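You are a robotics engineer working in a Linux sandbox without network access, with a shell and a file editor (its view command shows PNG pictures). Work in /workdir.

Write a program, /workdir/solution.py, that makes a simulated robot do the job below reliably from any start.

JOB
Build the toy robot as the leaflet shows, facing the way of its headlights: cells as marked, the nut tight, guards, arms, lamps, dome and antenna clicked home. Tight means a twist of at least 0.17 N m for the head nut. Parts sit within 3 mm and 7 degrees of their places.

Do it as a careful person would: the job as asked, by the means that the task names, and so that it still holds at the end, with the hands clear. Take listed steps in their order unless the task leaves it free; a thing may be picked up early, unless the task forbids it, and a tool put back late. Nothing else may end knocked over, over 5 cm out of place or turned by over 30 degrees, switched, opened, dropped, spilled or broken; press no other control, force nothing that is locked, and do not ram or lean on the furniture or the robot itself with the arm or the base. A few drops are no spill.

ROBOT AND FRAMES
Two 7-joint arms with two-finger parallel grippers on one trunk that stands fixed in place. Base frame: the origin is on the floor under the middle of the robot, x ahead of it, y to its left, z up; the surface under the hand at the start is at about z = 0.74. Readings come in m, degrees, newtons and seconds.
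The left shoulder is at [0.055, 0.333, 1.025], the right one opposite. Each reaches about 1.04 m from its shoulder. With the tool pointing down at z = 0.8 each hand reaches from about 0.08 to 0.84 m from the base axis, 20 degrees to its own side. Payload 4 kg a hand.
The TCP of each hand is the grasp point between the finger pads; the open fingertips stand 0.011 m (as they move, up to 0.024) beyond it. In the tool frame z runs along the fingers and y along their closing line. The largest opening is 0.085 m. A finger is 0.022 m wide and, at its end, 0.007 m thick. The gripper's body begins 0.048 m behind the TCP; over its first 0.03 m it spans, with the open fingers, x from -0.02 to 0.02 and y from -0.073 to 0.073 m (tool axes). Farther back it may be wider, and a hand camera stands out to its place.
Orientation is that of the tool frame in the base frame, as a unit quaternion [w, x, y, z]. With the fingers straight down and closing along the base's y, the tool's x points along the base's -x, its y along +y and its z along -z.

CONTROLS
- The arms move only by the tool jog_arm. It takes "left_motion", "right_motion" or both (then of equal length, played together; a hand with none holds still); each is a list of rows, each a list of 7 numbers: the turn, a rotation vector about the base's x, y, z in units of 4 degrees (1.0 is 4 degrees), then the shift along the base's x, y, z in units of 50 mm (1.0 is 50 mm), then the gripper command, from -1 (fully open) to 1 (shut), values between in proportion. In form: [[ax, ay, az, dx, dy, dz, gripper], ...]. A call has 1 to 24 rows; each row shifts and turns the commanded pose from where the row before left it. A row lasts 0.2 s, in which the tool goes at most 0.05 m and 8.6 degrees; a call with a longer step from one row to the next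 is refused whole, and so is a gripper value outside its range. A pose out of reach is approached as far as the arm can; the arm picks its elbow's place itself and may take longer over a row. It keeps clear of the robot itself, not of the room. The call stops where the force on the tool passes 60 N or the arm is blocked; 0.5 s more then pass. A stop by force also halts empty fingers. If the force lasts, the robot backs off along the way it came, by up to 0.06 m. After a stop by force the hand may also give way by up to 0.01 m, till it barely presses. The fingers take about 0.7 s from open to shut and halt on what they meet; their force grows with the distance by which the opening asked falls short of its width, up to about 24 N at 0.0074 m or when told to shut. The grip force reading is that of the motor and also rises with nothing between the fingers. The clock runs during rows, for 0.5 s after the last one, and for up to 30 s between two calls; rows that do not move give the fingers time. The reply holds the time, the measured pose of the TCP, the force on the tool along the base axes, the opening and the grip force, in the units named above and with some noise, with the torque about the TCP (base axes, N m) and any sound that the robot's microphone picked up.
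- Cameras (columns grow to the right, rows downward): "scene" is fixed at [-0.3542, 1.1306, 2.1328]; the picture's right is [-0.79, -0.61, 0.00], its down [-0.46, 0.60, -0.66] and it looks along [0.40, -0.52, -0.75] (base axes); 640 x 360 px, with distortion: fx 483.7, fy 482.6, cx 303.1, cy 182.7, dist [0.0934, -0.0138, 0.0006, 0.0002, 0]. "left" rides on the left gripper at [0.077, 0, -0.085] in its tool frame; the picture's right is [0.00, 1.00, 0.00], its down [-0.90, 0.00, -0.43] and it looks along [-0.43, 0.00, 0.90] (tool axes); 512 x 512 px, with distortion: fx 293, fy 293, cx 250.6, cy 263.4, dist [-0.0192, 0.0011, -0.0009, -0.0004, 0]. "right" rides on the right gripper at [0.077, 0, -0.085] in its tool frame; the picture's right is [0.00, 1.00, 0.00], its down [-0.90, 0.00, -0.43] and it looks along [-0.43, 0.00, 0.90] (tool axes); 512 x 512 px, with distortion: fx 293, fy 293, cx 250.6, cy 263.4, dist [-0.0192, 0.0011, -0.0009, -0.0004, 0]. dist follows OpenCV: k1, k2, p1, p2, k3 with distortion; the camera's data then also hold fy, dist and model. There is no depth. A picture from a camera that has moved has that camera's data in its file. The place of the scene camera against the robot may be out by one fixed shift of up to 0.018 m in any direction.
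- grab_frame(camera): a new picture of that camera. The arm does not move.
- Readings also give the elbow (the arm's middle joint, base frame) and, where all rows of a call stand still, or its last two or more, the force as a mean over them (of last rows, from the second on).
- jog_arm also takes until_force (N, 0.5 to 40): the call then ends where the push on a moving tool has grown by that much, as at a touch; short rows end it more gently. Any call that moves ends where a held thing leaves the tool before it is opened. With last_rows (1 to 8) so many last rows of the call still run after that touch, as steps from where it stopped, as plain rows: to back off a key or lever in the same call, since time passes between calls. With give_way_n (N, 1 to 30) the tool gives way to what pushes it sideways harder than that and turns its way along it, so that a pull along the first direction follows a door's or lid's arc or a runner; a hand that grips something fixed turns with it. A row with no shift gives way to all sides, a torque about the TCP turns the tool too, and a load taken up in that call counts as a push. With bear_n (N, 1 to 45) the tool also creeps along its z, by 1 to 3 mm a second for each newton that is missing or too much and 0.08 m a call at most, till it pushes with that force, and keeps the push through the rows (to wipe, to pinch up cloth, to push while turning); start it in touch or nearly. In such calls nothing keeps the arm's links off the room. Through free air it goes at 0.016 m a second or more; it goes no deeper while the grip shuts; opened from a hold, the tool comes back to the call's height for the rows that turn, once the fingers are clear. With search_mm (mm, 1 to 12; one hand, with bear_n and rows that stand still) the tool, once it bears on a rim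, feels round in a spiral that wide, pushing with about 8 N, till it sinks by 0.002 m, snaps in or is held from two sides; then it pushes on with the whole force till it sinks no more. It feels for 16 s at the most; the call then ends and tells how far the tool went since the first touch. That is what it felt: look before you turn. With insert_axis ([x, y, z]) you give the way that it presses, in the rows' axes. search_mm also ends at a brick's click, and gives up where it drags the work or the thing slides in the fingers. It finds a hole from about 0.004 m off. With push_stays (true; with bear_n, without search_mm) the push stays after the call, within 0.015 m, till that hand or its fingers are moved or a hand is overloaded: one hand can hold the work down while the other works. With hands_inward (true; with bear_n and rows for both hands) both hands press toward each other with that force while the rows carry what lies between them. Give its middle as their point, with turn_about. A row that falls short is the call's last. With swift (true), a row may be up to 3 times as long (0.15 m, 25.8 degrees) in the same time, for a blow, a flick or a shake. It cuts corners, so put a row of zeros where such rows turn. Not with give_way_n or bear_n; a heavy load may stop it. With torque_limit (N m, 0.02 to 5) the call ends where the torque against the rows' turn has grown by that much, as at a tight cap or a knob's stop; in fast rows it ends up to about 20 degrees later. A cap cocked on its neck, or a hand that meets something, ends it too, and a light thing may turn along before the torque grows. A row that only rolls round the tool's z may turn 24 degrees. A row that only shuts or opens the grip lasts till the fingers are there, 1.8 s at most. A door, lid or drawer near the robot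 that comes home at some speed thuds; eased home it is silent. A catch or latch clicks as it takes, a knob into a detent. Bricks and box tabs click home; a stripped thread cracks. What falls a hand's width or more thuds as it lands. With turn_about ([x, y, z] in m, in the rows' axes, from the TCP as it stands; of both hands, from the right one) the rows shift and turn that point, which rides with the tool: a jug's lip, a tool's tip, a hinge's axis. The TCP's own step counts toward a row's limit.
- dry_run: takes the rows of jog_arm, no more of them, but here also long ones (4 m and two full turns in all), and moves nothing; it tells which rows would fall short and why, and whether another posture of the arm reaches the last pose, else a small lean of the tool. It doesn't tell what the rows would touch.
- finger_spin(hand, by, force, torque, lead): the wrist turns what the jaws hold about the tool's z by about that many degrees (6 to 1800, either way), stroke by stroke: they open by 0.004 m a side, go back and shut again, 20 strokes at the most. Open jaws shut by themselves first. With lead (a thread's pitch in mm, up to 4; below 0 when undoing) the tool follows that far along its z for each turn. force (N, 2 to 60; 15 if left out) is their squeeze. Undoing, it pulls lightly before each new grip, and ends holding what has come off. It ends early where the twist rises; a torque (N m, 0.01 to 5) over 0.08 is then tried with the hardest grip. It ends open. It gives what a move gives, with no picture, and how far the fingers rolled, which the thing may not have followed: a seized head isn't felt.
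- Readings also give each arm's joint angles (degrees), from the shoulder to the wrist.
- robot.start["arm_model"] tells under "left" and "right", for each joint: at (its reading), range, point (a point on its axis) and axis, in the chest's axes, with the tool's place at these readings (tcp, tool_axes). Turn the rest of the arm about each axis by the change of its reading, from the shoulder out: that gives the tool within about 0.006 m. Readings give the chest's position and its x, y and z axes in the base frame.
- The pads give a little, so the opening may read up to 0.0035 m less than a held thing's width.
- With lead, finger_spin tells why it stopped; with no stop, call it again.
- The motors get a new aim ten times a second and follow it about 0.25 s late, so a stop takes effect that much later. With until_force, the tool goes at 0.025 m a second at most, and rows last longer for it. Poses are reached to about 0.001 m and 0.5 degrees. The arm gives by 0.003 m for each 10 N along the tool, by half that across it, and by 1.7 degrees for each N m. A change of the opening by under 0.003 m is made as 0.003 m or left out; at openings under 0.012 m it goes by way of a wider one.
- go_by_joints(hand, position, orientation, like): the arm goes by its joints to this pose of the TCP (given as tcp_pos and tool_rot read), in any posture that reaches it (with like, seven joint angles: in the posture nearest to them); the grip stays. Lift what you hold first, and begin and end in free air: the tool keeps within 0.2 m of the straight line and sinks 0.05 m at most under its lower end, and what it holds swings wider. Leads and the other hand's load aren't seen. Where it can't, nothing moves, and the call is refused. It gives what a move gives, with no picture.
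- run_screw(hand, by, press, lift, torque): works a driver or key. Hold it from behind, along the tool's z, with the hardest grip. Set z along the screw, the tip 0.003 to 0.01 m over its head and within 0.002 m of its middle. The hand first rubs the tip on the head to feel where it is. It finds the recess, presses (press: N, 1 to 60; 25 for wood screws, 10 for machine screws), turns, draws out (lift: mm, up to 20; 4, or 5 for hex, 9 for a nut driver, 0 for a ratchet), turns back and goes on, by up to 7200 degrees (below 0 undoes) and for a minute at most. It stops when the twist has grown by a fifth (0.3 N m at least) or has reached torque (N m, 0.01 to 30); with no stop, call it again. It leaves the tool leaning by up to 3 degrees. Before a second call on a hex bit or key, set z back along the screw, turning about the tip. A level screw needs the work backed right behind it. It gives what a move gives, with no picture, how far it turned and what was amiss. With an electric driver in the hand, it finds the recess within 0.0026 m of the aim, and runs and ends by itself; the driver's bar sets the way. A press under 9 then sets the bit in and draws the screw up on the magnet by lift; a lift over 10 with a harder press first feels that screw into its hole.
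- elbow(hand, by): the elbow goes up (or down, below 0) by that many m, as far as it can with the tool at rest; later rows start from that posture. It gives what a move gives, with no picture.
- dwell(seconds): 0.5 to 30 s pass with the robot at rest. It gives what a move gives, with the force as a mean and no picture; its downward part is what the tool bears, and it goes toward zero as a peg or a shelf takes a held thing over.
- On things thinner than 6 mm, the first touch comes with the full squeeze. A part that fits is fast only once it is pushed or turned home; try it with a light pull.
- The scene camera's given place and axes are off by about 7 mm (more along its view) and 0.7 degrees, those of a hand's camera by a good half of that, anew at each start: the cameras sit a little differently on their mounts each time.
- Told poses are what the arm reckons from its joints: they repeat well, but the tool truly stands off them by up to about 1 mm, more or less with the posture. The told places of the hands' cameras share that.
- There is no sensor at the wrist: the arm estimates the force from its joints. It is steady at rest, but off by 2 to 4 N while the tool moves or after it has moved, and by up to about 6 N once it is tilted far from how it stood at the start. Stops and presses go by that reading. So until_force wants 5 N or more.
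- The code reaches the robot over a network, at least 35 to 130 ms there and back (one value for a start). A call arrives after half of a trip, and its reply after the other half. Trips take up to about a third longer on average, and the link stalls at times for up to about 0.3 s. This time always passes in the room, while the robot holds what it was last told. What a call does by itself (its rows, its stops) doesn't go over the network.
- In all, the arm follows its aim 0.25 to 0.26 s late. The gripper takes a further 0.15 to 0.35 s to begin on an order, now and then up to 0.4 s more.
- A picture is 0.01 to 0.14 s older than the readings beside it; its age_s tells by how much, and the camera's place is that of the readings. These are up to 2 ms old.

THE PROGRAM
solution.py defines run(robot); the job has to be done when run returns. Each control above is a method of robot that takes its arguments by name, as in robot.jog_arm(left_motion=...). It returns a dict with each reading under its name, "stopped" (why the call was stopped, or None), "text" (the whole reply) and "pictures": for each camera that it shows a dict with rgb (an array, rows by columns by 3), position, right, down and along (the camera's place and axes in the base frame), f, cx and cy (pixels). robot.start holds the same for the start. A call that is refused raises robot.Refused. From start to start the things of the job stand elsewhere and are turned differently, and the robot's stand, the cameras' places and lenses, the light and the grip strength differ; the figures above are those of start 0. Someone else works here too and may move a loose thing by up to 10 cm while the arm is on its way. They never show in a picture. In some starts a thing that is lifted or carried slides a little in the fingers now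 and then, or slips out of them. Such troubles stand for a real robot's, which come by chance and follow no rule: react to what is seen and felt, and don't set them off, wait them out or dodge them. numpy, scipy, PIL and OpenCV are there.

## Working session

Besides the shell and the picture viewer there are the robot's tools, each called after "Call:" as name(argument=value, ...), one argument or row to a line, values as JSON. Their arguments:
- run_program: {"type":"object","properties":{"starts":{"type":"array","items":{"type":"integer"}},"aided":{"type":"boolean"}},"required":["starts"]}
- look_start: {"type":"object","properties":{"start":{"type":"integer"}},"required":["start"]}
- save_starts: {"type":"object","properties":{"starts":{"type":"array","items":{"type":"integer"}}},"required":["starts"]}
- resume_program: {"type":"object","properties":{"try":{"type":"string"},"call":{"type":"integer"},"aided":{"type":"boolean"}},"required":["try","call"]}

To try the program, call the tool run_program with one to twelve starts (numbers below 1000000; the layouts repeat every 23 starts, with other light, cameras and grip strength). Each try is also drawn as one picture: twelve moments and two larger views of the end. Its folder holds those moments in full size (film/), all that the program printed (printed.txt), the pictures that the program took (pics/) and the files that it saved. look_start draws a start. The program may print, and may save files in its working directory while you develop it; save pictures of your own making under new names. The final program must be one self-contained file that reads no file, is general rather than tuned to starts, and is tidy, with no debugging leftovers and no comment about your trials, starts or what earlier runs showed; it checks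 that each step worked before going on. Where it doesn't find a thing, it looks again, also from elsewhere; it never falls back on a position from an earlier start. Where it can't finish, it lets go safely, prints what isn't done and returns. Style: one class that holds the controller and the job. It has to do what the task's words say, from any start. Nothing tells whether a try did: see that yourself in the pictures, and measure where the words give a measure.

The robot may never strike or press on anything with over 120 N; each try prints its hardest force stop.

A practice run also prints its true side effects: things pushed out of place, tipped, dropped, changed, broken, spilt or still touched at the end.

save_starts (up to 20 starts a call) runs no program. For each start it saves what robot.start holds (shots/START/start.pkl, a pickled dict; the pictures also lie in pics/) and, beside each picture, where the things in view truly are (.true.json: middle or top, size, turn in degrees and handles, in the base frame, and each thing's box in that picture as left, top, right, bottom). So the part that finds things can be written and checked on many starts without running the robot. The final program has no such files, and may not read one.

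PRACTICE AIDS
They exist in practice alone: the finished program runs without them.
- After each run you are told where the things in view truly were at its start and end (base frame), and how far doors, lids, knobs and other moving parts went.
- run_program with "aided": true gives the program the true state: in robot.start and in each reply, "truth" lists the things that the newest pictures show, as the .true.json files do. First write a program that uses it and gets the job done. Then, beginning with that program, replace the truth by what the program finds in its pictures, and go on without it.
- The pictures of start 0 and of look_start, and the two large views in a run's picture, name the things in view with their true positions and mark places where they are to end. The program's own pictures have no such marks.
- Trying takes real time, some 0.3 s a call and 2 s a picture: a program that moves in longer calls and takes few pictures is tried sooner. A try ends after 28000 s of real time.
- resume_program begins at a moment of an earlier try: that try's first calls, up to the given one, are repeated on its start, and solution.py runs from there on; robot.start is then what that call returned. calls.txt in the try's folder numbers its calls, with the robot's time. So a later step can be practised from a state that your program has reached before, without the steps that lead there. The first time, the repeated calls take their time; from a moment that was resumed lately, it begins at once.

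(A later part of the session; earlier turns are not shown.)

```bash
cd /workdir/src; sed -n 1,330p j_job.py
```

```text
# ---------------------------------------------------------------- the controller and the job

SURVEY = [("left", (0.45, 0.52), 100), ("right", (0.45, -0.26), -90), ("right", (0.45, -0.02), -90), ("left", (0.45, 0.27), 90)]
SECOND_SURVEY = [("left", (0.36, 0.38), 180), ("left", (0.62, 0.38), -60), ("right", (0.36, -0.12), 180), ("right", (0.62, -0.14), 60)]
PECKS = np.array([(0, 0, 0), (0, 0, 0), (1, 0, 1), (-1, 0, -1), (0, 1, -1), (0, -1, 1), (1, 1, 0), (-1, -1, 0), (1, -1, 0),
                  (-1, 1, 0)]) * (0.9 * MM, 0.9 * MM, 0.015)
PUSHES = (24, 32, 40)
NUT_PITCH, NUT_TORQUE = 1.0, 0.25
TRIES = 12


@functools.lru_cache(8)
def finger_mesh(tenths):
    return mesh(finger_pieces(tenths * 0.1 * MM), 20)


class ToyBuilder:
    """Finds the parts with the hand cameras and fits them in the leaflet's order, checking each one.

    A setback raises RuntimeError; the step is then taken up again from what is seen."""

    def __init__(self, robot):
        self.robot, self.state, self.setbacks = robot, robot.start, (RuntimeError, ValueError, robot.Refused)
        self.orders = dict.fromkeys(HANDS, -1.0)
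        self.mounts = dict.fromkeys(HANDS, MOUNT)
        self.biases = {hand: np.zeros(3) for hand in HANDS}
        self.misreadings = {hand: [] for hand in HANDS}
        self.whites = dict.fromkeys(HANDS, np.full(3, 128.0))
        self.mat, self.fixtures = shift(0.48, 0.06, MAT_TOP), []
        self.parts = [Record(kind=kind, T=None, last=None, plain=False, shunned=[], views=[], fast=False)
                      for kind in KINDS.values() for _ in range(kind.count)]
        self.toy, self.held, self.clicked = {"base": self.parts[0]}, None, False

    # ------------------------------------------------------------ moving

    def call(self, control, **arguments):
        """Works a control; tells whether it ran to its end."""
        self.state = getattr(self.robot, control)(**arguments)
        self.clicked |= any(sound in self.state["text"].partition("heard:")[2] for sound in ("snap", "click"))
        if self.held and self.width(self.held.hand) < 0.5 * self.held.width:
            part, self.held = self.held, None
            part.T, part.last = None, (self.tool(part.hand) @ inverse(part.hold))[:3, 3]
            raise RuntimeError("the %s slipped out of the fingers" % part.kind.name)
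        stopped = self.state["stopped"]
        if stopped and self.held and control != "dwell":
            self.call("dwell", seconds=0.5)
        return not stopped

    def reading(self, hand):
        w, *xyz = self.state[hand + "_tool_rot"]
        return pose(self.state[hand + "_tcp_pos"], Rotation.from_quat([*xyz, w]).as_matrix())

    def tool(self, hand):
        return shift(self.biases[hand] + np.mean(self.misreadings[hand], axis=0)) @ self.reading(hand)

    def joints(self, hand):
        return np.array(self.state[hand + "_joint angles"], float)

    def width(self, hand):
        return self.state[hand + "_grip_width"]

    def play(self, hand, steps, **options):
        """Plays steps (a shift and a rotation vector each) as rows; tells whether nothing stopped the hand."""
        rows = []
        for step in np.reshape(steps, (-1, 6)):
            count = 1 + int(max(np.linalg.norm(step[:3]) / 0.049, np.degrees(np.linalg.norm(step[3:])) / 8.5))
            rows += [[*np.degrees(step[3:]) / 4 / count, *step[:3] / 0.05 / count, self.orders[hand]]] * count
        return all(self.call("jog_arm", **{hand + "_motion": rows[k:k + 24]}, **options) for k in range(0, len(rows), 24))

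    def jog(self, hand, poses):
        return self.play(hand, list(map(offset, poses, [self.tool(hand), *poses])))

    def glide(self, hand, goal, stride=0.01):
        return self.jog(hand, between(self.tool(hand), goal, stride))

    def creep(self, hand, goal, stride=0.005, force=8):
        """A straight, slow move that ends at a touch."""
        count = 1 + int(max(np.divide(apart(goal, self.tool(hand)), (stride, 4))))
        return self.play(hand, [offset(goal, self.tool(hand)) / count] * count, until_force=force)

    def settle(self, hand, goal):
        """Takes out what the arm is still off its goal."""
        for _ in range(3):
            if np.any(np.greater(apart(goal, self.tool(hand)), (0.3 * MM, 0.3))):
                self.glide(hand, goal, 0.005)

    def push(self, hand, force, wobble=0.0):
        """Bears down on what is under the hand, circling a little if that brings no click."""
        self.play(hand, np.zeros((10, 6)), bear_n=force, insert_axis=[0, 0, -1])
        if wobble and not self.clicked:
            ring = np.r_[np.zeros((1, 2)), circle(wobble, 8), np.zeros((1, 2))]
            self.play(hand, np.c_[np.diff(ring, axis=0), np.zeros((9, 4))], bear_n=force, insert_axis=[0, 0, -1])

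    def order(self, hand, opening):
        self.orders[hand] = float(np.clip(1 - 2 * opening / 0.085, -1, 1))

    def grip(self, hand, opening):
        self.order(hand, opening)
        self.play(hand, np.zeros(6))

    def back_off(self, hand, distance):
        """Draws the open fingers off what is between them, as far as the arm reaches well."""
        ways = [backed_off(self.tool(hand), share * distance) for share in (1, 0.8, 0.6, 0.4)]
        self.glide(hand, ways[np.argmax(np.r_[postures(hand, ways[:-1])[:, 3] > 14, True])], 0.008)

    def raise_elbow(self, hand):
        if abs(swivel(hand, self.joints(hand))) > 12:
            self.call("elbow", hand=hand, by=0.3)

    def travel(self, hand, goal, opening=None):
        """Goes to a pose in free air, round what stands between; tells whether it got there."""
        self.raise_elbow(hand)
        widths = self.width(hand), self.width(hand) if opening is None else opening
        loads = [hand_points(widths[0]), hand_points(*widths), hand_points(widths[1])]
        if self.held and self.held.hand == hand:
            loads = [np.r_[points, moved(inverse(self.held.hold), self.held.kind.shape.cloud[::7])] for points in loads]
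        legs = route(self.room(self.held, parked=False), hand, self.joints(hand), self.tool(hand), goal, loads)
        for k, leg in enumerate(legs or ()):
            if k == 1 and opening is not None:
                self.order(hand, opening)
            if k > 1:
                self.raise_elbow(hand)
            if apart(leg[-1], self.tool(hand))[0] > 0.5 * MM or len(leg) > 1 or k == 1:
                if not self.jog(hand, leg) or apart(leg[-1], self.tool(hand))[0] > 0.02:
                    return False
        return bool(legs) and np.all(np.less(apart(goal, self.tool(hand)), (8 * MM, 5)))

    def park(self, hand):
        for _ in range(2):
            if apart(self.tool(hand), PARKS[hand])[0] > 0.01:
                self.travel(hand, PARKS[hand], 0.085)

    def reach(self, hand, goal, opening=None):
        """Parks the other hand and takes this one to a pose."""
        self.park(OTHER[hand])
        if not self.travel(hand, goal, opening):
            raise RuntimeError("the %s hand found no way" % hand)

    # ------------------------------------------------------------ seeing

    def bodies(self, *but):
        return self.fixtures + [(p.kind.shape, p.T) for p in self.parts if p.T is not None and not any(p is other for other in but)]

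    def loose(self, kind):
        return [p for p in self.parts if p.kind is kind and not any(p is other for other in self.toy.values())]

    def room(self, *but, parked=True):
        joints = {hand: postures(hand, PARKS[hand]) if parked else self.joints(hand) for hand in HANDS}
        floor = MAT_TOP + (0.27 if self.toy["base"].T is None else 0.06)
        return room_round(self.mat, [(STANDS, self.mat)] + self.bodies(*but), joints, floor)

    def view_of(self, hand, picture):
        matrix = np.array([[picture["f"], 0, picture["cx"]], [0, picture["fy"], picture["cy"]], [0, 0, 1]])
        warp = cv2.initUndistortRectifyMap(matrix, np.array(picture["dist"]), None, matrix, picture["rgb"].shape[1::-1], cv2.CV_32FC1)
        axes = Rotation.from_matrix(np.transpose([picture[k] for k in ("right", "down", "along")])).as_matrix()
        told = pose(picture["position"], axes) @ inverse(MOUNT)
        self.misreadings[hand].append(told[:3, 3] - self.reading(hand)[:3, 3])
        tool = shift(self.biases[hand]) @ told
        view = Record(image=cv2.remap(picture["rgb"], *warp, cv2.INTER_CUBIC, borderMode=cv2.BORDER_REPLICATE),
                      focal=matrix.diagonal()[:2], centre=matrix[:2, 2], hand=hand, told=told, tool=tool,
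                      camera=tool @ self.mounts[hand], fingers=finger_mesh(round(self.width(hand) / MM * 10)),
                      white=self.whites[hand], slack=0.4 * MM, play=np.zeros(7))
        view.tones = colour_index(view, view.image).astype(np.int32)
        return view

    def look(self, hand):
        self.call("dwell", seconds=0.5)
        return self.view_of(hand, self.robot.grab_frame(camera=hand)["pictures"][hand])

    def look_at(self, point, distance, directions, hands=HANDS):
        """A list with a view of the point, along one of the directions if possible; empty if no hand gets there."""
        room = self.room()
        options = [(cost + 0.5 * (apart(self.tool(OTHER[hand]), PARKS[OTHER[hand]])[0] > 0.01), hand, tool)
                   for hand in hands for tool, cost in zip(*viewpoints(room, hand, point, distance, directions))]
        for cost, hand, tool in sorted(options, key=lambda option: option[0])[:4]:
            if np.isfinite(cost):
                self.park(OTHER[hand])
                if self.travel(hand, tool, 0.085):
                    return [self.look(hand)]
        return []

    def look_round(self, places):
        """Views of the bench from above."""
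        views = []
        for hand, (x, y), yaw in places:
            if abs(y - self.tool(OTHER[hand])[1, 3]) < 0.35:
                self.park(OTHER[hand])
            if self.travel(hand, pose((x, y, 1.06), downward(yaw)), None if self.held else 0.085):
                views.append(self.look(hand))
        return views

    def whiten(self, views):
        for hand in HANDS:
            self.whites[hand] = whiteness([view for view in views if view.hand == hand])
        for view in views:
            view.white = self.whites[view.hand]
            view.tones = colour_index(view, view.image).astype(np.int32)

    def survey(self):
        """Calibrates the cameras and finds the mat, the leaflet and all the parts."""
        views = [self.view_of(hand, self.state["pictures"][hand]) for hand in HANDS] + self.look_round(SURVEY)
        self.whiten(views)
        self.mounts, self.biases = calibrate(views, [], (28, 20, 12, 6, 3))
        self.mat = find_mat(views).T
        self.fixtures = [(LEAFLET, find_leaflet(views, self.mat).T), (STANDS, self.mat)]
        base = self.toy["base"]
        if not self.find(base, views, SIDES[:1]) and not self.find(base, views + self.look_round(SECOND_SURVEY), SIDES[:1]):
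            raise RuntimeError("the base was not found")
        for hand, yaw, descent in (("left", 60, 72), ("left", 5, 55), ("right", -5, 55), ("right", -60, 72)):
            views += self.look_at(moved(base.T, (0, 0, 0.05)), 0.34, slope(yaw, descent), [hand])
        self.whiten(views)
        mark = Record(shape=base.kind.shape, T=levelled(base.T), prior=certainty((0.02, 0.02, 1e-4), (0.02, 0.02, 5)))
        self.mounts, self.biases = calibrate(views, [mark], (8, 6, 4, 3, 2, 1.5))
        base.T, base.views = mark.T, views
        self.mat = fit(MAT, self.mat, certainty((0.01, 0.01, 1e-4), (0.02, 0.02, 2)), views, self.bodies(), (3, 2)).T
        self.fixtures[1] = (STANDS, self.mat)
        missing = [part for part in self.parts[1:] if not self.find(part, views, part.kind.lies)]
        if missing:
            views = views + self.look_round(SECOND_SURVEY)
        for part in missing:
            self.find(part, views, SIDES)
        base.plain = twin_proof(base.kind, base.T, views, self.bodies(base)) > 2
        self.study(base)

    def find(self, part, views, sides):
        """Searches views for a part; tells whether they show it."""
        kind, others = part.kind, self.bodies(part)
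        found = Record(match=0)
        if kind.name in HOMES:
            mark_free(views, others, self.mat)
            found = judged(kind, self.mat @ HOMES[kind.name], certainty((0.002, 0.002, 0.0005), (3, 3, 2)), views, others)
            found.merit, found.plain = 1, True
        if found.match < 0.45:
            found = search(kind, views, others, self.mat, sides)
        part.T, part.plain, part.views = found.T if found.merit > 0.5 else None, found.plain, views
        return part.T is not None

    def recover(self, part):
        """Looks for a lost part: round the place where it was last, all over the bench, then behind the toy."""
        near = lambda point, yaws: sum((self.look_at(np.r_[point[:2], MAT_TOP], 0.33, slope(yaw, 66)) for yaw in yaws), [])
        views, foot = [], self.toy["base"].T[:3, 3]
        for more in (lambda: [] if part.last is None else near(part.last, (-70, 70)), lambda: self.look_round(SURVEY),
                     lambda: self.look_round(SECOND_SURVEY), lambda: near(foot + (0.09, 0, 0), (-110, 110))):
            views = views + more()
            if views and self.find(part, views, SIDES):
                return
        raise RuntimeError("the %s was not found" % part.kind.name)

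    def inspect(self, part, view):
        """Refines a loose part's pose with a close view."""
        kind, others = part.kind, self.bodies(part)
        middle = moved(part.T, kind.shape.middle)
        distance = lambda old: np.linalg.norm(old.camera[:3, 3] - middle)
        views = [view] + sorted(part.views, key=distance)[:5]
        for old in views[1:]:
            old.slack = 1.5 * MM
        mark_free(views, others, self.mat)
        if kind.name in HOMES and part.T[2, 2] > 0.98:
            found = judged(kind, part.T, certainty((0.002, 0.002, 0.0007), (3, 3, 2)), views, others, (7, 4, 2.5, 1.5))
            found.plain = True
        else:
            sides = kind.lies if any(side_of(part.T) is side for side in kind.lies) else SIDES
            found = identify(kind, middle, views, others, self.mat, sides, [part.T])
        if fit(kind.shape, found.T, found.information, [view], others, (2,)).match < 0.4:
            part.T, part.last = None, middle
            raise RuntimeError("the %s is not where it was" % kind.name)
        part.T, part.plain, part.views = nearest_alike(kind, found.T, part.T), found.plain, views

    def study(self, part):
        """Looks at a loose part from more sides until it is plain which way it lies."""
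        shape = part.kind.shape
        axis = part.T[:3, 0 if abs(part.T[2, 2]) > 0.7 else 2]
        for turns in (0, 90, 45) if part.kind.name in TWINS else (90, 0):
            if not part.plain:
                sights = [slope(bearing(axis) + turns + back, 50) for back in (0, 180)]
                for view in self.look_at(moved(part.T, shape.middle), 0.2 + shape.radius, sights):
                    self.inspect(part, view)

    def track(self, view, parent):
        """Brings the toy's pose, and that of one of its parts, into line with a view."""
        base, parts = self.toy["base"], list(self.toy.values())
        before, others, view.slack = base.T, self.bodies(*parts), 0.05 * MM
        whole = joined([(p.kind.shape, inverse(before) @ p.T) for p in parts])
        found = fit(whole, levelled(before), certainty((0.002, 0.002, 0.0007), (0.15, 0.15, 0.5)), [view], others, (6, 3, 2, 1.5))
        if found.match < 0.45:
            loose = certainty((0.006, 0.006, 0.0007), (0.15, 0.15, 4))
            found = clearly_best(found, [fit(whole, levelled(before), loose, [view], others, (10, 6, 3, 2, 1.5),
                                             nudged(before, np.r_[xy, 0, 0, 0, yaw])) for xy in circle(4 * MM, 4) for yaw in (-0.04, 0.04)], 0.15)
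        lost = found.match < 0.25 and found.seen > 40
        if lost:
            self.glide(view.hand, shift(max(1.12 - view.tool[2, 3], 0) * UP) @ self.tool(view.hand))
            found = search(Record(**{**vars(base.kind), "shape": whole}), self.look_round(SURVEY), others, self.mat, SIDES[:1])
        if not lost or found.merit > 0.5:
            for part in parts:
                part.T = found.T @ inverse(before) @ part.T
        if lost:
            raise RuntimeError("the toy is not where it was")
        if parent is not base:
            found = fit(parent.kind.shape, parent.T, certainty(0.0005, (0.4, 0.4, 1.5)), [view], self.bodies(parent), (3, 2, 1.5))
            if found.match > 0.3:
                parent.T = found.T

    def regard_held(self, view, doubt=False):
        """Measures how the part sits in the fingers; in doubt, it may have slid or swung far."""
        part, others, view.slack = self.held, self.bodies(self.held), 0.05 * MM
        guess = view.tool @ inverse(part.hold)
        prior = lambda slid, swung: certainty((slid, 0.00025, slid), (1, swung, 1), view.tool, view.tool[:3, 3] - guess[:3, 3])
        found = fit(part.kind.shape, guess, prior(0.0012, 3), [view], others, (8, 4, 2.5, 1.5))
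        if doubt or found.match < 0.62:
            slides = [turn(1, a) for a in (-20, -10, -5, 5, 10, 20)] + [shift(x * MM, 0, z * MM) for x, z in ((4, 0), (-4, 0), (0, 4), (0, 9))]
            found = clearly_best(found, [fit(part.kind.shape, guess, prior(0.004, 10), [view], others, (8, 4, 2.5, 1.5),
                                             view.tool @ slide @ inverse(part.hold)) for slide in slides], 0.06)
        part.T = found.T if found.match > 0.25 else guess
        part.hold = inverse(part.T) @ view.tool
        if found.match <= 0.25 and found.seen > 30:
            raise RuntimeError("the %s is not seen in the fingers" % part.kind.name)

    def check(self, step, part, views):
        """Measures a part that was let go on the toy, with more looks if need be; tells whether it sits in its seat."""
        parent, there, seated = self.toy[step.parent], False, False
        for yaw in (None, 50, -50):
            if yaw is not None:
                middle = moved(parent.T @ step.seat, step.kind.shape.middle)
                inward = (self.toy["base"].T[:3, 3] - middle)[:2]
                views = views + self.look_at(middle, 0.23, slope(yaw + bearing(inward) * (np.linalg.norm(inward) > 0.01), 45))
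            if views:
                self.track(views[-1], parent)
                seat = nearest_alike(step.kind, parent.T @ step.seat, part.T)
```

```bash
cd /workdir/src; sed -n 331,643p j_job.py; cat ../dev/dbg.py
```

```text
                found = on_seat(step.kind.shape, seat, step.depth, views, self.bodies(part))
                there = found.match > 0.35 and found.share > 0.6
                seated = there and np.all(np.less(apart(found.T, seat), (2.5 * MM, 5)))
                if there and found.evidence > 40 and (seated or step.click and not part.fast and found.match > 0.6):
                    break
        if not there:
            del self.toy[step.label]
            part.T, part.last = None, (parent.T @ step.seat)[:3, 3]
            raise RuntimeError("the %s is not on the toy" % step.label)
        part.T = fit(step.kind.shape, seat, certainty(0.0006, (0.5, 0.5, 2)), views, self.bodies(part), (3, 2, 1.5)).T if seated else found.T
        return seated

    def review(self):
        """Looks the toy over; gives the steps whose parts don't show on it."""
        views, doubtful = [], []
        for yaw in (70, -70):
            for view in self.look_at(moved(self.toy["base"].T, (0, 0, 0.16)), 0.27, slope(yaw, 50)):
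                self.track(view, self.toy["base"])
                views.append(view)
        for step in STEPS:
            part = self.toy[step.label]
            pro, contra = contrast(views, part.kind.shape, part.T, [], self.bodies(part))
            if contra > max(pro, 40):
                doubtful.append(step)
        return doubtful

    # ------------------------------------------------------------ handling

    def grasp(self, part, move):
        """Goes down on a part and shuts the fingers on it."""
        hand, tool = move.hand, part.T @ move.hold
        self.glide(hand, backed_off(tool, 0.045))
        self.creep(hand, tool)
        if apart(self.tool(hand), tool)[0] < 2.5 * MM:
            self.settle(hand, tool)
            self.grip(hand, 0)
            if -4 * MM < self.width(hand) - move.width < 3 * MM:
                part.hold, part.hand, part.width, part.fast = move.hold, hand, self.width(hand), False
                self.held, self.clicked = part, False
                return
            self.grip(hand, move.opening)
        self.back_off(hand, 0.055)
        part.views = []
        raise RuntimeError("the fingers missed the %s" % part.kind.name)

    def take(self, part, move):
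        """Picks a loose part up as planned."""
        hand, tool = move.hand, move.start @ move.hold
        part.T = move.start
        part.shunned.append((hand, tool))
        self.reach(hand, backed_off(tool, 0.055), move.opening)
        was_plain = part.plain
        self.inspect(part, self.look(hand))
        if np.any(np.greater(apart(part.T, move.start), (5 * MM, 7))) or was_plain > part.plain:
            part.shunned.pop()
            raise RuntimeError("the %s lies otherwise than planned" % part.kind.name)
        self.grasp(part, move)
        part.home = part.T
        self.glide(hand, shift(0.025 * UP) @ self.tool(hand), 0.006)

    def let_go(self):
        part, self.held = self.held, None
        part.T = self.tool(part.hand) @ inverse(part.hold)
        self.grip(part.hand, openings(part.width + 0.3 * MM)[1])
        self.back_off(part.hand, 0.045)

    def set_down(self, goal):
        """Leaves the held part on the mat."""
        part, hand, shape = self.held, self.held.hand, self.held.kind.shape
        self.reach(hand, shift(0.03 * UP) @ goal @ part.hold)
        with contextlib.suppress(RuntimeError):
            self.regard_held(self.look(hand))
        self.settle(hand, shift(0.02 * UP) @ goal @ part.hold)
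        self.creep(hand, goal @ part.hold)
        self.let_go()
        upright = aligning(goal[:3, :3] @ side_of(goal)[2, :3], UP) @ goal
        part.T, part.views = standing(shape, upright, np.r_[moved(goal, shape.middle)[:2], MAT_TOP]), []
        self.inspect(part, self.look(hand))

    def put_aside(self):
        """Frees the hand: its part goes back into its stand, or onto a free place of the mat."""
        part, room = self.held, self.room(self.held)
        if part.kind.name in HOMES:
            return self.set_down(part.home)
        for goals, fines in landings(part.kind, SIDES, free_spot(room), lambda rest: 0.0):
            costs = station_costs(room, goals @ part.hold, part.width, openings(part.width)[1], 0.03)[HANDS.index(part.hand)] + fines
            if np.isfinite(costs.min()):
                return self.set_down(goals[np.argmin(costs)])
        return self.set_down(part.home)

    def best_fitting(self, step, part, room, T):
        return best_move(part, room, T, *seats(step, self.toy[step.parent].T), step.depth + HOVER, exact=True)

    def fetch(self, step):
        """Takes a part for a step, by way of the mat if it can't go on the toy as it lies; gives the move."""
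        for _ in range(4):
            plans = []
            for part in self.loose(step.kind):
                if part.T is None:
                    self.recover(part)
                self.study(part)
                plans.append((self.best_fitting(step, part, self.room(part), part.T), part))
            move, part = min(plans, key=lambda plan: plan[0].cost)
            detour, room = Record(cost=np.inf), self.room(part)
            if move.cost > 6.5:
                detour = best_stopover(part, room, free_spot(self.room()), move.cost, lambda T: self.best_fitting(step, part, room, T).cost)
            if np.isfinite(detour.cost):
                self.take(part, detour)
                part.shunned = []
                self.set_down(detour.goal)
            elif np.isfinite(move.cost):
                self.take(part, move)
                return move
            else:
                break
        raise RuntimeError("no hand can fit the %s as it lies" % step.label)

    def over(self, step, height, peck=(0, 0, 0)):
        """The tool pose that has the held part at a height over its seat, a peck (x, y, yaw) aside."""
        parent = self.toy[step.parent].T
        return nudged(parent @ self.held.seat, np.r_[parent[:3, :3] @ (*peck[:2], height), 0, 0, peck[2]]) @ self.held.hold

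    def height(self, step):
        """How high the held part is over its seat."""
        return ((self.tool(self.held.hand) - self.over(step, 0)) @ inverse(self.held.hold))[2, 3]

    def aim_at(self, step, move):
        """Notes in which of its alike poses, and from how high, the held part is to go into its seat."""
        part, parent = self.held, self.toy[step.parent].T
        part.seat, part.planned = nearest_alike(step.kind, step.seat, inverse(parent) @ move.goal), move.hold
        part.drop = step.drops[np.argmin(np.abs(step.drops - (move.goal - parent @ step.seat)[2, 3]))]

    def align(self, step, doubt=False):
        """Measures the held part and the toy in one picture, and makes sure that the hand still has room at the seat."""
        part, view = self.held, self.look(self.held.hand)
        self.regard_held(view, doubt)
        self.track(view, self.toy[step.parent])
        tool = self.over(step, part.drop + 2 * MM)
        if np.any(np.greater(apart(part.hold, part.planned), (3 * MM, 4))):
            if np.isinf(crowding(self.room(part), [(hand_points(part.width), (np.inf,))], tool[None])[0]):
                raise RuntimeError("the %s has shifted too far in the fingers" % part.kind.name)

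    def lower(self, step, peck):
        """Lowers the held part till it is in its seat or meets something. An arm swings in the fingers instead of
        pushing back, so its entry is seen, not felt."""
        hand, drop = self.held.hand, self.held.drop
        floor, probe = drop or -1.5 * MM, (3.5 if step.gate else 6) * MM
        entered = max(min(self.height(step) - 2 * MM, step.depth) - probe, floor)
        for stage, (target, stride, force) in enumerate(((entered, 0.002, 6), (drop + 4 * MM, 0.005, 12), (floor, 0.002, 8))):
            if target < self.height(step) - 0.3 * MM:
                self.creep(hand, self.over(step, target, peck), stride, force)
            if step.gate and stage == 0:
                self.align(step, doubt=True)
            if self.height(step) > target + 1.8 * MM:
                return

    def insert(self, step):
        """Lowers the held part into its seat, feeling round for the way if it meets a rim."""
        hand, height = self.held.hand, step.depth
        self.align(step)
        if step.gate:
            self.glide(hand, self.over(step, height + 5 * MM, (0, step.gate, 0)))
        for peck in PECKS:
            self.settle(hand, self.over(step, height + 3 * MM))
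            self.align(step)
            self.settle(hand, self.over(step, height + 2 * MM, peck))
            self.lower(step, peck)
            if self.height(step) < self.held.drop + step.proud:
                return
            height = self.height(step) if self.height(step) < step.depth - 8 * MM else step.depth
        raise RuntimeError("the %s did not go in" % step.label)

    def withdraw(self, step):
        """Draws the held part off its seat."""
        rise = step.depth + 5 * MM - self.height(step)
        if rise > 0:
            self.glide(self.held.hand, shift(rise * UP) @ self.tool(self.held.hand), 0.006)
            aside = self.toy[step.parent].T[:3, 1] * step.gate
            self.glide(self.held.hand, shift(aside + 5 * MM * UP) @ self.tool(self.held.hand))

    def tighten(self):
        """Starts the held nut on its thread and spins it till it is tight."""
        part, hand = self.held, self.held.hand
        strokes = int(np.clip((160 - SIDE[hand] * self.joints(hand)[6]) / 8, 1, 24))
        self.play(hand, [(0, 0, 0, 0, 0, -np.radians(8))] * strokes, bear_n=5, insert_axis=[0, 0, -1], torque_limit=0.15)
        self.held = None
        for _ in range(6):
            self.call("finger_spin", hand=hand, by=720, lead=NUT_PITCH, torque=NUT_TORQUE, force=20)
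            part.fast = "torque asked" in str(self.state["stopped"])
            if part.fast or self.width(hand) < 0.8 * part.width:
                break
        self.held = part

    def press(self, step, part):
        """Presses on a part with the shut fingers till it clicks; gives a list with a view of it."""
        parent, seen = self.toy[step.parent], part.T
        part.T = nearest_alike(step.kind, parent.T @ step.seat, seen)
        plan, part.T = best_press(self.room(), part.T @ shift(step.click * UP)), seen
        if np.isinf(plan.cost):
            return []
        hand, on_parent, self.clicked = plan.hand, inverse(parent.T) @ plan.tool, False
        self.reach(hand, shift(0.04 * UP) @ plan.tool, 0.0)
        self.track(self.look(hand), parent)
        tool = parent.T @ on_parent
        self.settle(hand, shift(0.02 * UP) @ tool)
        self.creep(hand, shift(-2 * MM * UP) @ tool, 0.003)
        for force in PUSHES:
            if not self.clicked and self.tool(hand)[2, 3] > tool[2, 3] - 4 * MM:
                self.push(hand, force, 0.7 * MM)
        part.fast = self.clicked
        self.glide(hand, shift(0.04 * UP) @ tool)
        return [self.look(hand)]

    def retake(self, step, part):
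        """Takes a part that sits askew off the toy again; gives the move that puts it back."""
        move = self.best_fitting(step, part, self.room(part), part.T)
        if np.isinf(move.cost):
            raise RuntimeError("no hand can take the %s again" % step.label)
        part.T = move.start
        self.reach(move.hand, backed_off(move.start @ move.hold, 0.055), move.opening)
        self.grasp(part, move)
        del self.toy[step.label]
        if step.label == "nut":
            self.held = None
            self.call("finger_spin", hand=move.hand, by=-1800, lead=-NUT_PITCH, force=25)
            self.grip(move.hand, 0)
            self.held = part
        self.aim_at(step, move)
        self.withdraw(step)
        return move

    def place(self, step, move):
        """Fits the held part and lets go of it; gives a list with a view of it."""
        part, hand = self.held, self.held.hand
        self.aim_at(step, move)
        part.shunned = [*part.shunned, (hand, move.goal @ move.hold)]
        self.reach(hand, self.over(step, step.depth + HOVER + abs(step.gate), (0, 2 * step.gate, 0)))
        try:
            self.insert(step)
            for k, force in enumerate(PUSHES[:2] if step.click and not step.gate else ()):
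                if not self.clicked:
                    self.push(hand, force, 0.7 * MM * k)
        except RuntimeError:
            if self.held:
                self.withdraw(step)
            else:
                self.toy[step.label], part.T, part.fast = part, self.toy[step.parent].T @ part.seat, self.clicked
            raise
        part.fast = self.clicked
        if step.label == "nut":
            self.tighten()
        self.toy[step.label] = part
        self.let_go()
        return [self.look(hand)]

    def mount(self, step):
        """One go at a step, from whatever the last one left; tells whether its part is now seen to be home."""
        if self.held:
            self.put_aside()
        views = [] if step.label in self.toy else self.place(step, self.fetch(step))
        part = self.toy[step.label]
        seated = self.check(step, part, views)
        for _ in range(2):
            if step.click and not part.fast:
                seated = self.check(step, part, self.press(step, part))
        if part.fast if step.click else seated and (part.fast or step.label != "nut"):
            return True
        self.place(step, self.retake(step, part))
        return False

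    def persist(self, step):
        """Works at a step till it is done; tells whether it is."""
        for _ in range(TRIES):
            try:
                if self.mount(step):
                    return True
            except self.setbacks as setback:
                print("%s: %s" % (step.label, setback))
        return False

    def clear_away(self):
        """Sets down what is held and takes both hands away from the toy."""
        for _ in range(2):
            if self.held:
                with contextlib.suppress(*self.setbacks):
                    self.put_aside()
        if self.held:
            with contextlib.suppress(*self.setbacks):
                self.creep(self.held.hand, shift(-0.35 * UP) @ self.tool(self.held.hand))
                self.let_go()
        for hand in HANDS * 2:
            self.park(hand)

    def build(self):
        """Does the job; gives the labels of the steps that are not done."""
        remaining = list(STEPS)
        try:
            self.survey()
            for again in (True, False):
                while remaining and self.persist(remaining[0]):
                    del remaining[0]
                if remaining:
                    break
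                remaining = self.review() if again else []
        except self.setbacks as setback:
            print(setback)
        self.clear_away()
        return [step.label for step in remaining]


def run(robot):
    remaining = ToyBuilder(robot).build()
    print("Not done: " + ", ".join(remaining) if remaining else "The toy robot is built.")

import pickle, time, sys, traceback, os, glob
np.set_printoptions(precision=2, suppress=True, linewidth=200)
cv2.setNumThreads(1)
LOG = open('log.txt', 'w', buffering=1)
def say(*a): print(*a, file=LOG)
B = None
LAST = {}
def _spy(name):
    plain = globals()[name]
    def logged(*a, **k):
        f = plain(*a, **k); LAST.setdefault(name, []).append(f); del LAST[name][:-30]
        return f
    globals()[name] = logged
for _n in ('fit', 'identify', 'on_seat', 'best_press', 'search', 'contrast'): _spy(_n)
def d6(A, Bb, frame=None):
    d = offset(A, Bb); R = np.eye(3) if frame is None else frame[:3, :3]
    return '[%.1f %.1f %.1f | %.1f %.1f %.1f]' % (*(d[:3] @ R * 1000), *np.degrees(d[3:] @ R))
class Spy:
    def __init__(self, robot): self.real, self.start, self.Refused, self.n, self.hand = robot, robot.start, robot.Refused, 0, 'left'
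    def __getattr__(me, name):
        def f(**k):
            try: r = getattr(me.real, name)(**k)
            except me.Refused as e: say('      REFUSED', name, e); raise
            me.n += 1; t = r['text']
            if name == 'grab_frame': return r
            extra = [l for l in t.split('\n') if not any(l.startswith(k) for k in ('time', 'left_', 'right_', 'chest', 'truth', 'left joints', 'right joints', 'stopped in'))]
            if name != 'dwell': me.hand = k.get('hand') or ('left' if 'left_motion' in k else 'right')
            h = me.hand
            if r['stopped'] or name not in ('jog_arm', 'dwell', 'elbow') or 'bear_n' in k or 'heard' in t or 'leant' in t:
                st = (r['stopped'] or '').replace('the force on the tool changed by as much as was asked; the commanded pose now lies on the row\'s line, as far along as the tool got', 'touch').replace('stopped in ', '')
                say('      #%d t=%.0f %s %s %s F=%s z=%.1f w=%.1f | %s' % (me.n, r['time'], name, {q: v for q, v in k.items() if 'motion' not in q and q != 'insert_axis'}, st, np.array(r[h + '_contact_force']), r[h + '_tcp_pos'][2] * 1000, r[h + '_grip_width'] * 1000, ' '.join(extra)[:400]))
            return r
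        return f
class Pick(pickle.Pickler):
    def persistent_id(self, o):
        if isinstance(o, Record):
            for n, k in KINDS.items():
                if o is k: return 'K' + n
            if o is LEAFLET: return 'L'
            if o is STANDS: return 'S'
            if hasattr(o, 'image'): return 'V'
class Unpick(pickle.Unpickler):
    def persistent_load(self, i): return KINDS[i[1:]] if i[0] == 'K' else {'L': LEAFLET, 'S': STANDS, 'V': None}[i]
class Dbg(ToyBuilder):
    cur = 'survey'; nv = 0; resumed = None
    def look(self, hand):
        v = super().look(hand); self.nv += 1; v.n = self.nv; v.width = self.width(hand)
        cv2.imwrite('v%03d.png' % v.n, v.image[:, :, ::-1]); self.keep(v, 'look', self.held)
        return v
    def keep(self, v, tag, focus):
        if not hasattr(v, 'n'): return
        parts = [(p.kind.name, p.T, p is focus) for p in self.parts if p.T is not None]
        for f in glob.glob('v%03d_look.pkl' % v.n): os.remove(f)
        pickle.dump(dict(tag=self.cur + ' ' + tag, camera=v.camera, tool=v.tool, told=v.told, focal=v.focal, centre=v.centre, white=v.white, hand=v.hand, width=v.width, parts=parts, toy={k: p.T for k, p in self.toy.items()}, fixtures=[T for _, T in self.fixtures], truth=self.state.get('truth')), open('v%03d_%s.pkl' % (v.n, tag), 'wb'))
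    def recover(self, part):
        say('    RECOVER', part.kind.name, part.last); super().recover(part); say('    recovered', part.T[:3, 3], 'merit %.2f' % LAST['search'][-1].merit if LAST.get('search') else '')
    def travel(self, hand, goal, opening=None):
        r = super().travel(hand, goal, opening)
        if not r: say('    TRAVEL FAILED', hand, goal[:3, 3], d6(goal, self.tool(hand)), self.joints(hand), postures(hand, goal))
        return r
    def survey(self):
        if self.resumed: return
        super().survey(); say('survey t=%.0f cpu=%.0f' % (self.state['time'], time.process_time()), 'base', self.toy['base'].T[:2, 3], round(heading(self.toy['base'].T)), 'missing', [p.kind.name for p in self.parts if p.T is None], 'unsure', [p.kind.name for p in self.parts if not p.plain])
    def persist(self, step):
        if self.resumed:
            if step.label != self.resumed: return True
            self.resumed = None
        return super().persist(step)
    def mount(self, step):
        self.cur = step.label; say('== %s  #%d t=%.0f cpu=%.0f' % (step.label, self.robot.n, self.state['time'], time.process_time()))
        with open('state_%04d.pkl' % self.robot.n, 'wb') as f: Pick(f).dump({k: v for k, v in vars(self).items() if k not in ('robot', 'setbacks', 'state')} | dict(clock=self.state['time'], tcp=self.state['left_tcp_pos'], joints0={h: self.joints(h) for h in HANDS}, ncalls=self.robot.n))
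        try: r = super().mount(step)
        except Exception as e:
            say('  !! SETBACK', repr(e), [f.name for f in traceback.extract_tb(e.__traceback__)][2:]); raise
        if not r: say('  !! AGAIN')
        return r
    def take(self, part, move):
        a, b = move.start @ move.hold, move.goal @ move.hold
        say('  take %s %s cost %.1f lean %.0f/%.0f open %.0f at %s up %.0f->%.0f tip %s' % (part.kind.name, move.hand, move.cost, angle(a[:3, 2], -UP), angle(b[:3, 2], -UP), move.opening * 1000, part.T[:3, 3], angle(move.start[:3, 2], UP), angle(move.goal[:3, 2], UP), (moved(move.hold, finger_tip(move.width) * UP) * 1000).round()))
        super().take(part, move); say('  taken w=%.1f/%.1f' % (self.width(move.hand) * 1000, move.width * 1000))
    def set_down(self, goal):
        say('  SET DOWN', self.held.kind.name, goal[:3, 3]); super().set_down(goal)
    def study(self, part):
        if not part.plain: say('    study', part.kind.name)
        super().study(part)
    def inspect(self, part, view):
        T = part.T; LAST.pop('identify', 0)
        try: super().inspect(part, view)
        finally:
            i = LAST.get('identify')
            say('    v%d inspect' % view.n, part.T is not None and d6(part.T, T), 'm=%.2f' % LAST['fit'][-1].match, 'lead %.2f merit %.2f' % (min(i[-1].lead, 9), i[-1].merit) if i else ''); self.keep(view, 'inspect', part)
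    def regard_held(self, view, doubt=False):
        part = self.held; h = part.hold; LAST['fit'] = []
        try: super().regard_held(view, doubt)
        finally:
            f = min(LAST['fit'], key=lambda f: apart(f.T, part.T)[0])
            say('    v%d held %s m=%.2f n=%d' % (view.n, d6(inverse(part.hold), inverse(h)), f.match, f.seen)); self.keep(view, 'held', part)
    def track(self, view, parent):
        T = self.toy['base'].T; P = inverse(T) @ parent.T; LAST['fit'] = []; super().track(view, parent); T2 = self.toy['base'].T; F = LAST['fit']
        say('    v%d toy %s m=%.2f' % (view.n, d6(T2, T, T), F[0].match), ('parent %s m=%.2f' % (d6(inverse(T2) @ parent.T, P), F[-1].match)) if parent is not self.toy['base'] else '')
        if self.held: self.keep(view, 'held', self.held)
    def lower(self, step, peck):
        super().lower(step, peck); say('  lowered to %.1f' % (self.height(step) * 1000), 'peck', peck * 1000, 'F', np.array(self.state[self.held.hand + '_contact_force']))
    def press(self, step, part):
        say('  PRESS'); r = super().press(step, part); p = LAST['best_press'][-1]; say('  pressed', part.fast, p.hand, 'cost %.1f lean %.0f' % (p.cost, angle(p.tool[:3, 2], -UP))); return r
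    def retake(self, step, part):
        say('  RETAKE'); return super().retake(step, part)
    def check(self, step, part, views):
        LAST['on_seat'] = []; r = None; n0 = self.nv
        keep = self.keep; track = self.track; seen = []
        def tr(view, parent): seen.append(view); track(view, parent)
        self.track = tr
        try: r = super().check(step, part, views); return r
        finally:
            del self.track
            for v, f in zip(seen, LAST['on_seat']):
                seat = nearest_alike(part.kind, self.toy[step.parent].T @ step.seat, f.T)
                say('  v%d CHECK %s %s fast=%s %s m=%.2f share %.2f ev %.0f' % (v.n, step.label, r, part.fast, d6(f.T, seat, self.toy['base'].T), f.match, f.share, f.evidence)); self.keep(v, 'check', part)
    def review(self):
        self.cur = 'review'; say('== review  #%d t=%.0f' % (self.robot.n, self.state['time'])); r = super().review()
        say('  REVIEW', [s.label for s in r], ' '.join('%s %.0f/%.0f' % (s.label, *c) for s, c in zip(STEPS, LAST['contrast'][-len(STEPS):]))); return r

def run(robot):
    global B
    B = Dbg(Spy(robot))
    if robot.start['time'] > 1:
        best = None
        for f in sorted(glob.glob('/workdir/runs/*/state_*.pkl')):
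            try: d = Unpick(open(f, 'rb')).load()
            except Exception: continue
            miss = sum(np.abs(d['joints0'][h] - B.joints(h)).sum() for h in HANDS) + abs(d['clock'] - robot.start['time']) / 50
            if best is None or miss < best[0]: best = miss, f, d
        say('resumed from', best[:2]); vars(B).update(best[2]); B.resumed = B.cur; B.robot.n = B.ncalls
        for p in B.parts: p.views = []
    try: left = B.build(); print('LEFT', left)
    except Exception as e: say(traceback.format_exc()); print('EXC', B.cur, repr(e))
    print('t=%.0f cpu=%.0f' % (B.state['time'], time.process_time())); say('== end t=%.0f' % B.state['time'])
```

```bash
cd /workdir; cat src/e_render.py; cut -c1-220 src/f_colour.py; grep -n "def on_seat" -A22 src_011/h_find.py
```

```text
# ---------------------------------------------------------------- drawing shapes into a view

def project(view, points):
    """Pixels and depths of world points."""
    local = (np.asarray(points) - view.camera[:3, 3]) @ view.camera[:3, :3]
    return view.focal * local[..., :2] / np.maximum(local[..., 2:], 1e-3) + view.centre, local[..., 2]


def rays(view, pixels):
    flat = (np.asarray(pixels, float) - view.centre) / view.focal
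    return unit(np.concatenate([flat, np.ones(flat.shape[:-1] + (1,))], axis=-1) @ view.camera[:3, :3].T)


def at_height(view, pixels, z):
    d = rays(view, pixels)
    return view.camera[:3, 3] + d * (z - view.camera[2, 3]) / np.minimum(d[..., 2:], -1e-3)


def window(view, shape, T, margin):
    """The pixel box (left, top, right, bottom) round a shape, or None if it is out of view."""
    pixels, depth = project(view, moved(T, shape.corners))
    pixels = pixels[depth > 0.02]
    if not len(pixels):
        return None
    size = view.image.shape[1::-1]
    low = np.clip(np.floor(pixels.min(0) - margin), 0, size).astype(int)
    high = np.clip(np.ceil(pixels.max(0) + margin), 0, size).astype(int)
    return None if np.any(high - low <= margin) else np.r_[low, high]


def spans(first, last):
    """For ranges of integers: the range that each member belongs to, and the member."""
    count = np.maximum(last - first + 1, 0)
    owner = np.repeat(np.arange(len(count)), count)
    return owner, np.arange(len(owner)) - np.repeat(np.cumsum(count) - count - first, count)


def render(view, bodies, box, step=1):
    """The nearest face at every step-th pixel of the box; face -1 stands for nothing."""
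    corners = np.concatenate([moved(T, s.points)[s.faces] for s, T in bodies])
    normals = np.concatenate([s.normals @ T[:3, :3].T for s, T in bodies])
    levels = np.sum(normals * corners[:, 0], axis=1)
    pixels, depth = project(view, corners)
    pixels = (pixels - box[:2]) / step
    width, height = (box[2:] - box[:2] + step - 1) // step
    clearance = normals @ view.camera[:3, 3] - levels
    keep = np.flatnonzero((clearance > 1e-6) & (depth.min(1) > 0.012) & (pixels[..., 0].max(1) >= 0)
                          & (pixels[..., 0].min(1) <= width))
    tri = pixels[keep]
    tri = np.take_along_axis(tri, np.argsort(tri[..., 1], axis=1)[..., None], axis=1)
    face, row = spans(np.ceil(np.maximum(tri[:, 0, 1], 0)).astype(int),
                      np.floor(np.minimum(tri[:, 2, 1], height - 1)).astype(int))
    (x0, y0), (x1, y1), (x2, y2) = tri[face].transpose(1, 2, 0)
    long = x0 + (x2 - x0) * (row - y0) / (y2 - y0 + 1e-9)
    short = np.where(row < y1, x0 + (x1 - x0) * (row - y0) / (y1 - y0 + 1e-9),
                     x1 + (x2 - x1) * (row - y1) / (y2 - y1 + 1e-9))
    line, column = spans(np.ceil(np.clip(np.minimum(long, short), 0, width)).astype(int),
                         np.floor(np.clip(np.maximum(long, short), -1, width - 1)).astype(int))
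    face = keep[face]
    slope = -(normals[face] @ view.camera[:3, :3]) / clearance[face, None]
    start = (slope[:, 0] * (box[0] - view.centre[0]) / view.focal[0]
             + slope[:, 1] * (box[1] + step * row - view.centre[1]) / view.focal[1] + slope[:, 2])
    nearness = start[line] + (slope[:, 0] * step / view.focal[0])[line] * column
    keys = np.full(width * height, -1)
    np.maximum.at(keys, (row * width)[line] + column, (nearness * 1e6).astype(np.int64) << 20 | face[line])
    return Record(face=np.where(keys < 0, -1, keys & 0xFFFFF).reshape(height, width), box=box, step=step,
                  normals=np.r_[normals, [UP]], levels=np.r_[levels, -10.0],
                  materials=np.concatenate([s.materials for s, _ in bodies] + [[MATERIAL["other"]]]),
                  body=np.concatenate([np.full(len(s.faces), k) for k, (s, _) in enumerate(bodies)] + [[-1]]))


def outline(view, shape, T, others, spacing=2.5):
    """Points on the visible edges of a shape, with the materials to their two sides."""
    box = window(view, shape, T, 5)
    if box is None:
        return None
    eye = moved(inverse(T), view.camera[:3, 3])
    facing = np.sum(shape.normals * (eye - shape.points[shape.faces[:, 0]]), axis=1)[shape.beside] > 0
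    edges = shape.edges[(facing[:, 0] != facing[:, 1]) | (shape.sharp & facing[:, 0])]
    ends, depth = project(view, moved(T, shape.points[edges]))
    along = ends[:, 1] - ends[:, 0]
    length = np.minimum(np.linalg.norm(along, axis=1), 900) * (depth.min(1) > 0.02) / spacing
    reached = np.r_[0, np.cumsum(length)]
    edge, tick = spans(np.ceil(reached[:-1]).astype(int), np.ceil(reached[1:]).astype(int) - 1)
    share = ((tick - reached[edge]) / length[edge])[:, None]
    points = (1 - share) * shape.points[edges[edge, 0]] + share * shape.points[edges[edge, 1]]
    world = moved(T, points)
    normal = unit(along[edge])[:, ::-1] * (1, -1)
    probes = project(view, world)[0][:, None] + np.array([-1.3, 1.3, -3.0, 3.0])[:, None] * normal[:, None]
    probes = np.round(probes).astype(int) - box[:2]
    inside = np.all((probes >= 0) & (probes < box[2:] - box[:2]), axis=(1, 2))
    drawn = render(view, [(shape, T)] + others, box)
    face = drawn.face[tuple(np.clip(probes, 0, box[2:] - box[:2] - 1)[..., ::-1].transpose(2, 0, 1))]
    normals, materials, body = drawn.normals[face], drawn.materials[face], drawn.body[face]
    above = np.sum(normals * world[:, None], axis=2) - drawn.levels[face]
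    reach = 0.8 * MM + 2.5 * np.linalg.norm(world - view.camera[:3, 3], axis=1, keepdims=True) / view.focal[0]
    own = (np.abs(above) < reach) & (body == 0)
    crease = own[:, 0] & own[:, 1] & (materials[:, 0] == materials[:, 1])
    keep = inside & own[:, :2].any(1) & np.all(above[:, :2] > -reach, axis=1)
    keep &= np.all(materials != MATERIAL["hand"], axis=1)
    keep &= ~crease | (np.sum(normals[:, 0] * normals[:, 1], axis=1) < 0.86)
    plain = np.all((materials[:, :2] == materials[:, 2:]) & (np.sum(normals[:, :2] * normals[:, 2:], axis=2) > 0.8), axis=1)
    return Record(points=points[keep], normal=normal[keep], materials=materials[keep, :2], plain=plain[keep],
                  spacing=spacing) if keep.sum() > 3 else None



# ---------------------------------------------------------------- colours

# Each material's shades against the mat: share; mean brightness, blueness, redness; their spread (Cholesky).
SHADES = {
    "mat": [(100, -0.2, -0.3, 0, 18, 0.2, 2, -0.3, 0, 1.8)],
    "wood": [(100, 0.7, -17, 14, 19, 0.7, 2.6, -1.4, -1, 2.5)],
    "blue": [(5, -78, 53, -27, 23, -0.1, 6.6, 0, -2.3, 3),
             (26, -75, 47, -23, 26, -0.1, 8.9, 0.6, -4.6, 3.3),
             (69, -3, 58, -27, 21, -1.9, 7.9, 1.3, -5, 2.3)],
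    "navy": [(53, -46, 78, -25, 24, 3.8, 6.9, -1.2, -3.3, 2.7),
             (47, -21, 71, -21, 24, -5.9, 9.1, 2.7, -3.7, 2.3)],
    "red": [(4, -145, -12, 80, 25, 0, 6, 4, -3, 16),
            (7, -90, -14, 102, 27, 2.1, 3.8, -3.1, -4.3, 13),
            (54, -52, -7.1, 112, 21, 1.9, 3.8, -3.8, -7.3, 8.4),
            (39, -20, 6.1, 68, 21, 2.7, 3.8, -11, -11, 9.8)],
    "green": [(6, -135, -60, -56, 27, -3, 9, -5, 4, 9),
              (63, -58, -68, -91, 21, 1.7, 5, -1.7, 5, 6.5),
              (37, -32, -50, -77, 25, 12, 11, 11, 11, 3.6)],
    "orange": [(23, -53, -51, 59, 33, 1.9, 8.2, -1.6, -5.2, 3.4),
               (77, -43, -70, 70, 24, -2.8, 6.3, -0.4, -2.1, 3)],
    "gold": [(32, -52, -60, 22, 30, 4.3, 13, -2.6, -3.1, 3),
             (37, -42, -87, 25, 29, -3.3, 8.3, -3, -0.9, 3.5),
             (31, 27, -56, -2.1, 15, 1.8, 10, -0.8, -1.8, 5.1),
             (8, 40, -22, 4, 9, 4, 6, -2, 0, 3)],
    "grey": [(20, -47, 7.7, -2.6, 24, 1.5, 4.4, -0.4, -1.4, 2.4),
             (80, 14, 17, -6.9, 24, 0.9, 2.3, -0.4, -0.4, 1.8)],
    "black": [(17, -147, -6.2, 5.1, 29, 2.2, 6.4, -1, -1.5, 3.8),
              (83, -90, 9.6, -2.4, 29, 3, 3.6, -1.6, -0.6, 2.6)],
    "cream": [(18, -13, -2.6, 2.2, 23, -0.3, 3.6, -0.3, -1.4, 2.5),
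              (82, 29, 10, -4.3, 22, 1.9, 3.1, -1, -0.8, 1.9)],
    "steel": [(44, -40, -1.6, 3.5, 21, 1.9, 6, -0.8, -3.6, 3.1),
              (56, -17, 14, -5.1, 20, 1.3, 3.5, -0.6, -1.3, 2.2)],
    "brass": [(16, -80, -79, 37, 21, -0.1, 7.9, -1, -0.1, 7.4),
              (56, -24, -63, 20, 38, 4.4, 6.4, -5.1, -2, 3.2),
              (29, 33, -38, -3.3, 19, 7.2, 12, -4.7, -5.1, 5.2)],
    "glass": [(100, -4.3, -10, 0.1, 22, 1.5, 3.3, -1.2, -0.9, 2.1)],
    "hole": [(100, -200, -20, 15, 17, -7, 15, 0, 0, 35)],
}
TONE_LOW, TONE_STEP, TONE_COUNT = np.array([-230, -130, -120]), np.array([12, 2.5, 2.5]), (28, 100, 108)


def colour_tables():
    """For every tone and material: how well the two agree, and the log odds against the bare bench."""
    tone = TONE_LOW + TONE_STEP * (np.indices(TONE_COUNT).reshape(3, -1).T + 0.5)
    density = np.full((len(tone), len(MATERIALS)), 2e-8, np.float32)
    for name, shades in SHADES.items():
        for share, *numbers in shades:
            spread = np.zeros((3, 3))
            spread[np.tril_indices(3)] = numbers[3:]
            far = np.sum(((tone - numbers[:3]) @ np.linalg.inv(spread).T) ** 2, axis=1)
            density[:, MATERIAL[name]] += share / 1400 / np.linalg.det(spread) * (1 + far / 8) ** -5.5
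    fits = density / (density + 0.15 * density.max(1, keepdims=True) + 1e-7)
    fits[:, MATERIAL["other"]] = 1
    bench = 0.6 * density[:, [MATERIAL["mat"]]] + 0.4 * density[:, [MATERIAL["wood"]]]
    return fits, np.clip(np.log(density / (bench + 0.03 * density.max(1, keepdims=True) + 1e-7)), -3, 3)


COLOUR_FITS, COLOUR_ODDS = colour_tables()


def colour_index(view, colours):
    """Rows of the colour tables for colours from a view."""
    r, g, b = np.moveaxis(colours * (128 / view.white).astype(np.float32), -1, 0)
    total = r + g + b + 45
    tone = (100 * np.log(total / 429), 300 * (b - g) / total, 300 * (r - g) / total)
    return np.ravel_multi_index([((t - low) / step).astype(int) for t, low, step in zip(tone, TONE_LOW, TONE_STEP)],
                                TONE_COUNT, mode="clip")


def whiteness(views):
    """The colour of the mat in a camera's views."""
    pixels = np.mgrid[4:508:6, 4:316:6].reshape(2, -1).T
    colours = []
    for view in views:
        x, y, _ = at_height(view, pixels, MAT_TOP).T
        colours.append(view.image[pixels[:, 1], pixels[:, 0]][(x > 0.2) & (x < 0.75) & (np.abs(y - 0.1) < 0.55)])
    colours = np.concatenate(colours) + 1.0
    tints = np.log(colours[:, ::2] / colours[:, 1:2])
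    tint = np.array([0.145, -0.29])
    for width in (0.07, 0.05, 0.03, 0.03):
        weight = np.exp(-0.5 * np.sum(((tints - tint) / width) ** 2, axis=1)) * (colours[:, 1] > 60)
        tint = weight @ tints / weight.sum()
    return np.exp([tint[0], 0, tint[1]]) * (weight @ colours[:, 1] / weight.sum())
252:def on_seat(shape, seat, depth, views, bodies):
253-    """The pose at or over a seat that the views bear out best, and the share of the colours that shows it there."""
254-    fits = []
255-    for up in np.r_[0, np.arange(4 * MM, min(depth + 3 * MM, 0.024), 4 * MM), np.arange(0.024, depth + 3 * MM, 7 * MM)]:
256-        found = fit(shape, shift(up * UP) @ seat, certainty((0.0007, 0.0007, 0.004), (2, 2, 3)), views, bodies, (4, 2.5, 1.5))
257-        pro, contra = contrast(views, shape, found.T, [], bodies)
258-        found.share, found.evidence = pro / (pro + contra + 1e-9), pro + contra
259-        found.merit = found.match + found.share - 0.08 * (apart(found.T, seat)[0] > 2.5 * MM) - 2 / np.sqrt(found.seen + 1)
260-        fits.append(found)
261-        if up == 0 and found.match > 0.75 and found.share > 0.9:
262-            break
263-    return max(fits, key=lambda found: found.merit)
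264-
265-
266-def mark_free(views, bodies, mat):
267-    for view in views:
268-        view.free = uncovered(view, bodies) * on_bench(view, mat)
269-
270-
271-def search(kind, views, bodies, mat, sides):
272-    """The best find of a part anywhere on the bench, among what the bodies leave uncovered."""
273-    mark_free(views, bodies, mat)
274-    best = Record(merit=0, plain=False)
```

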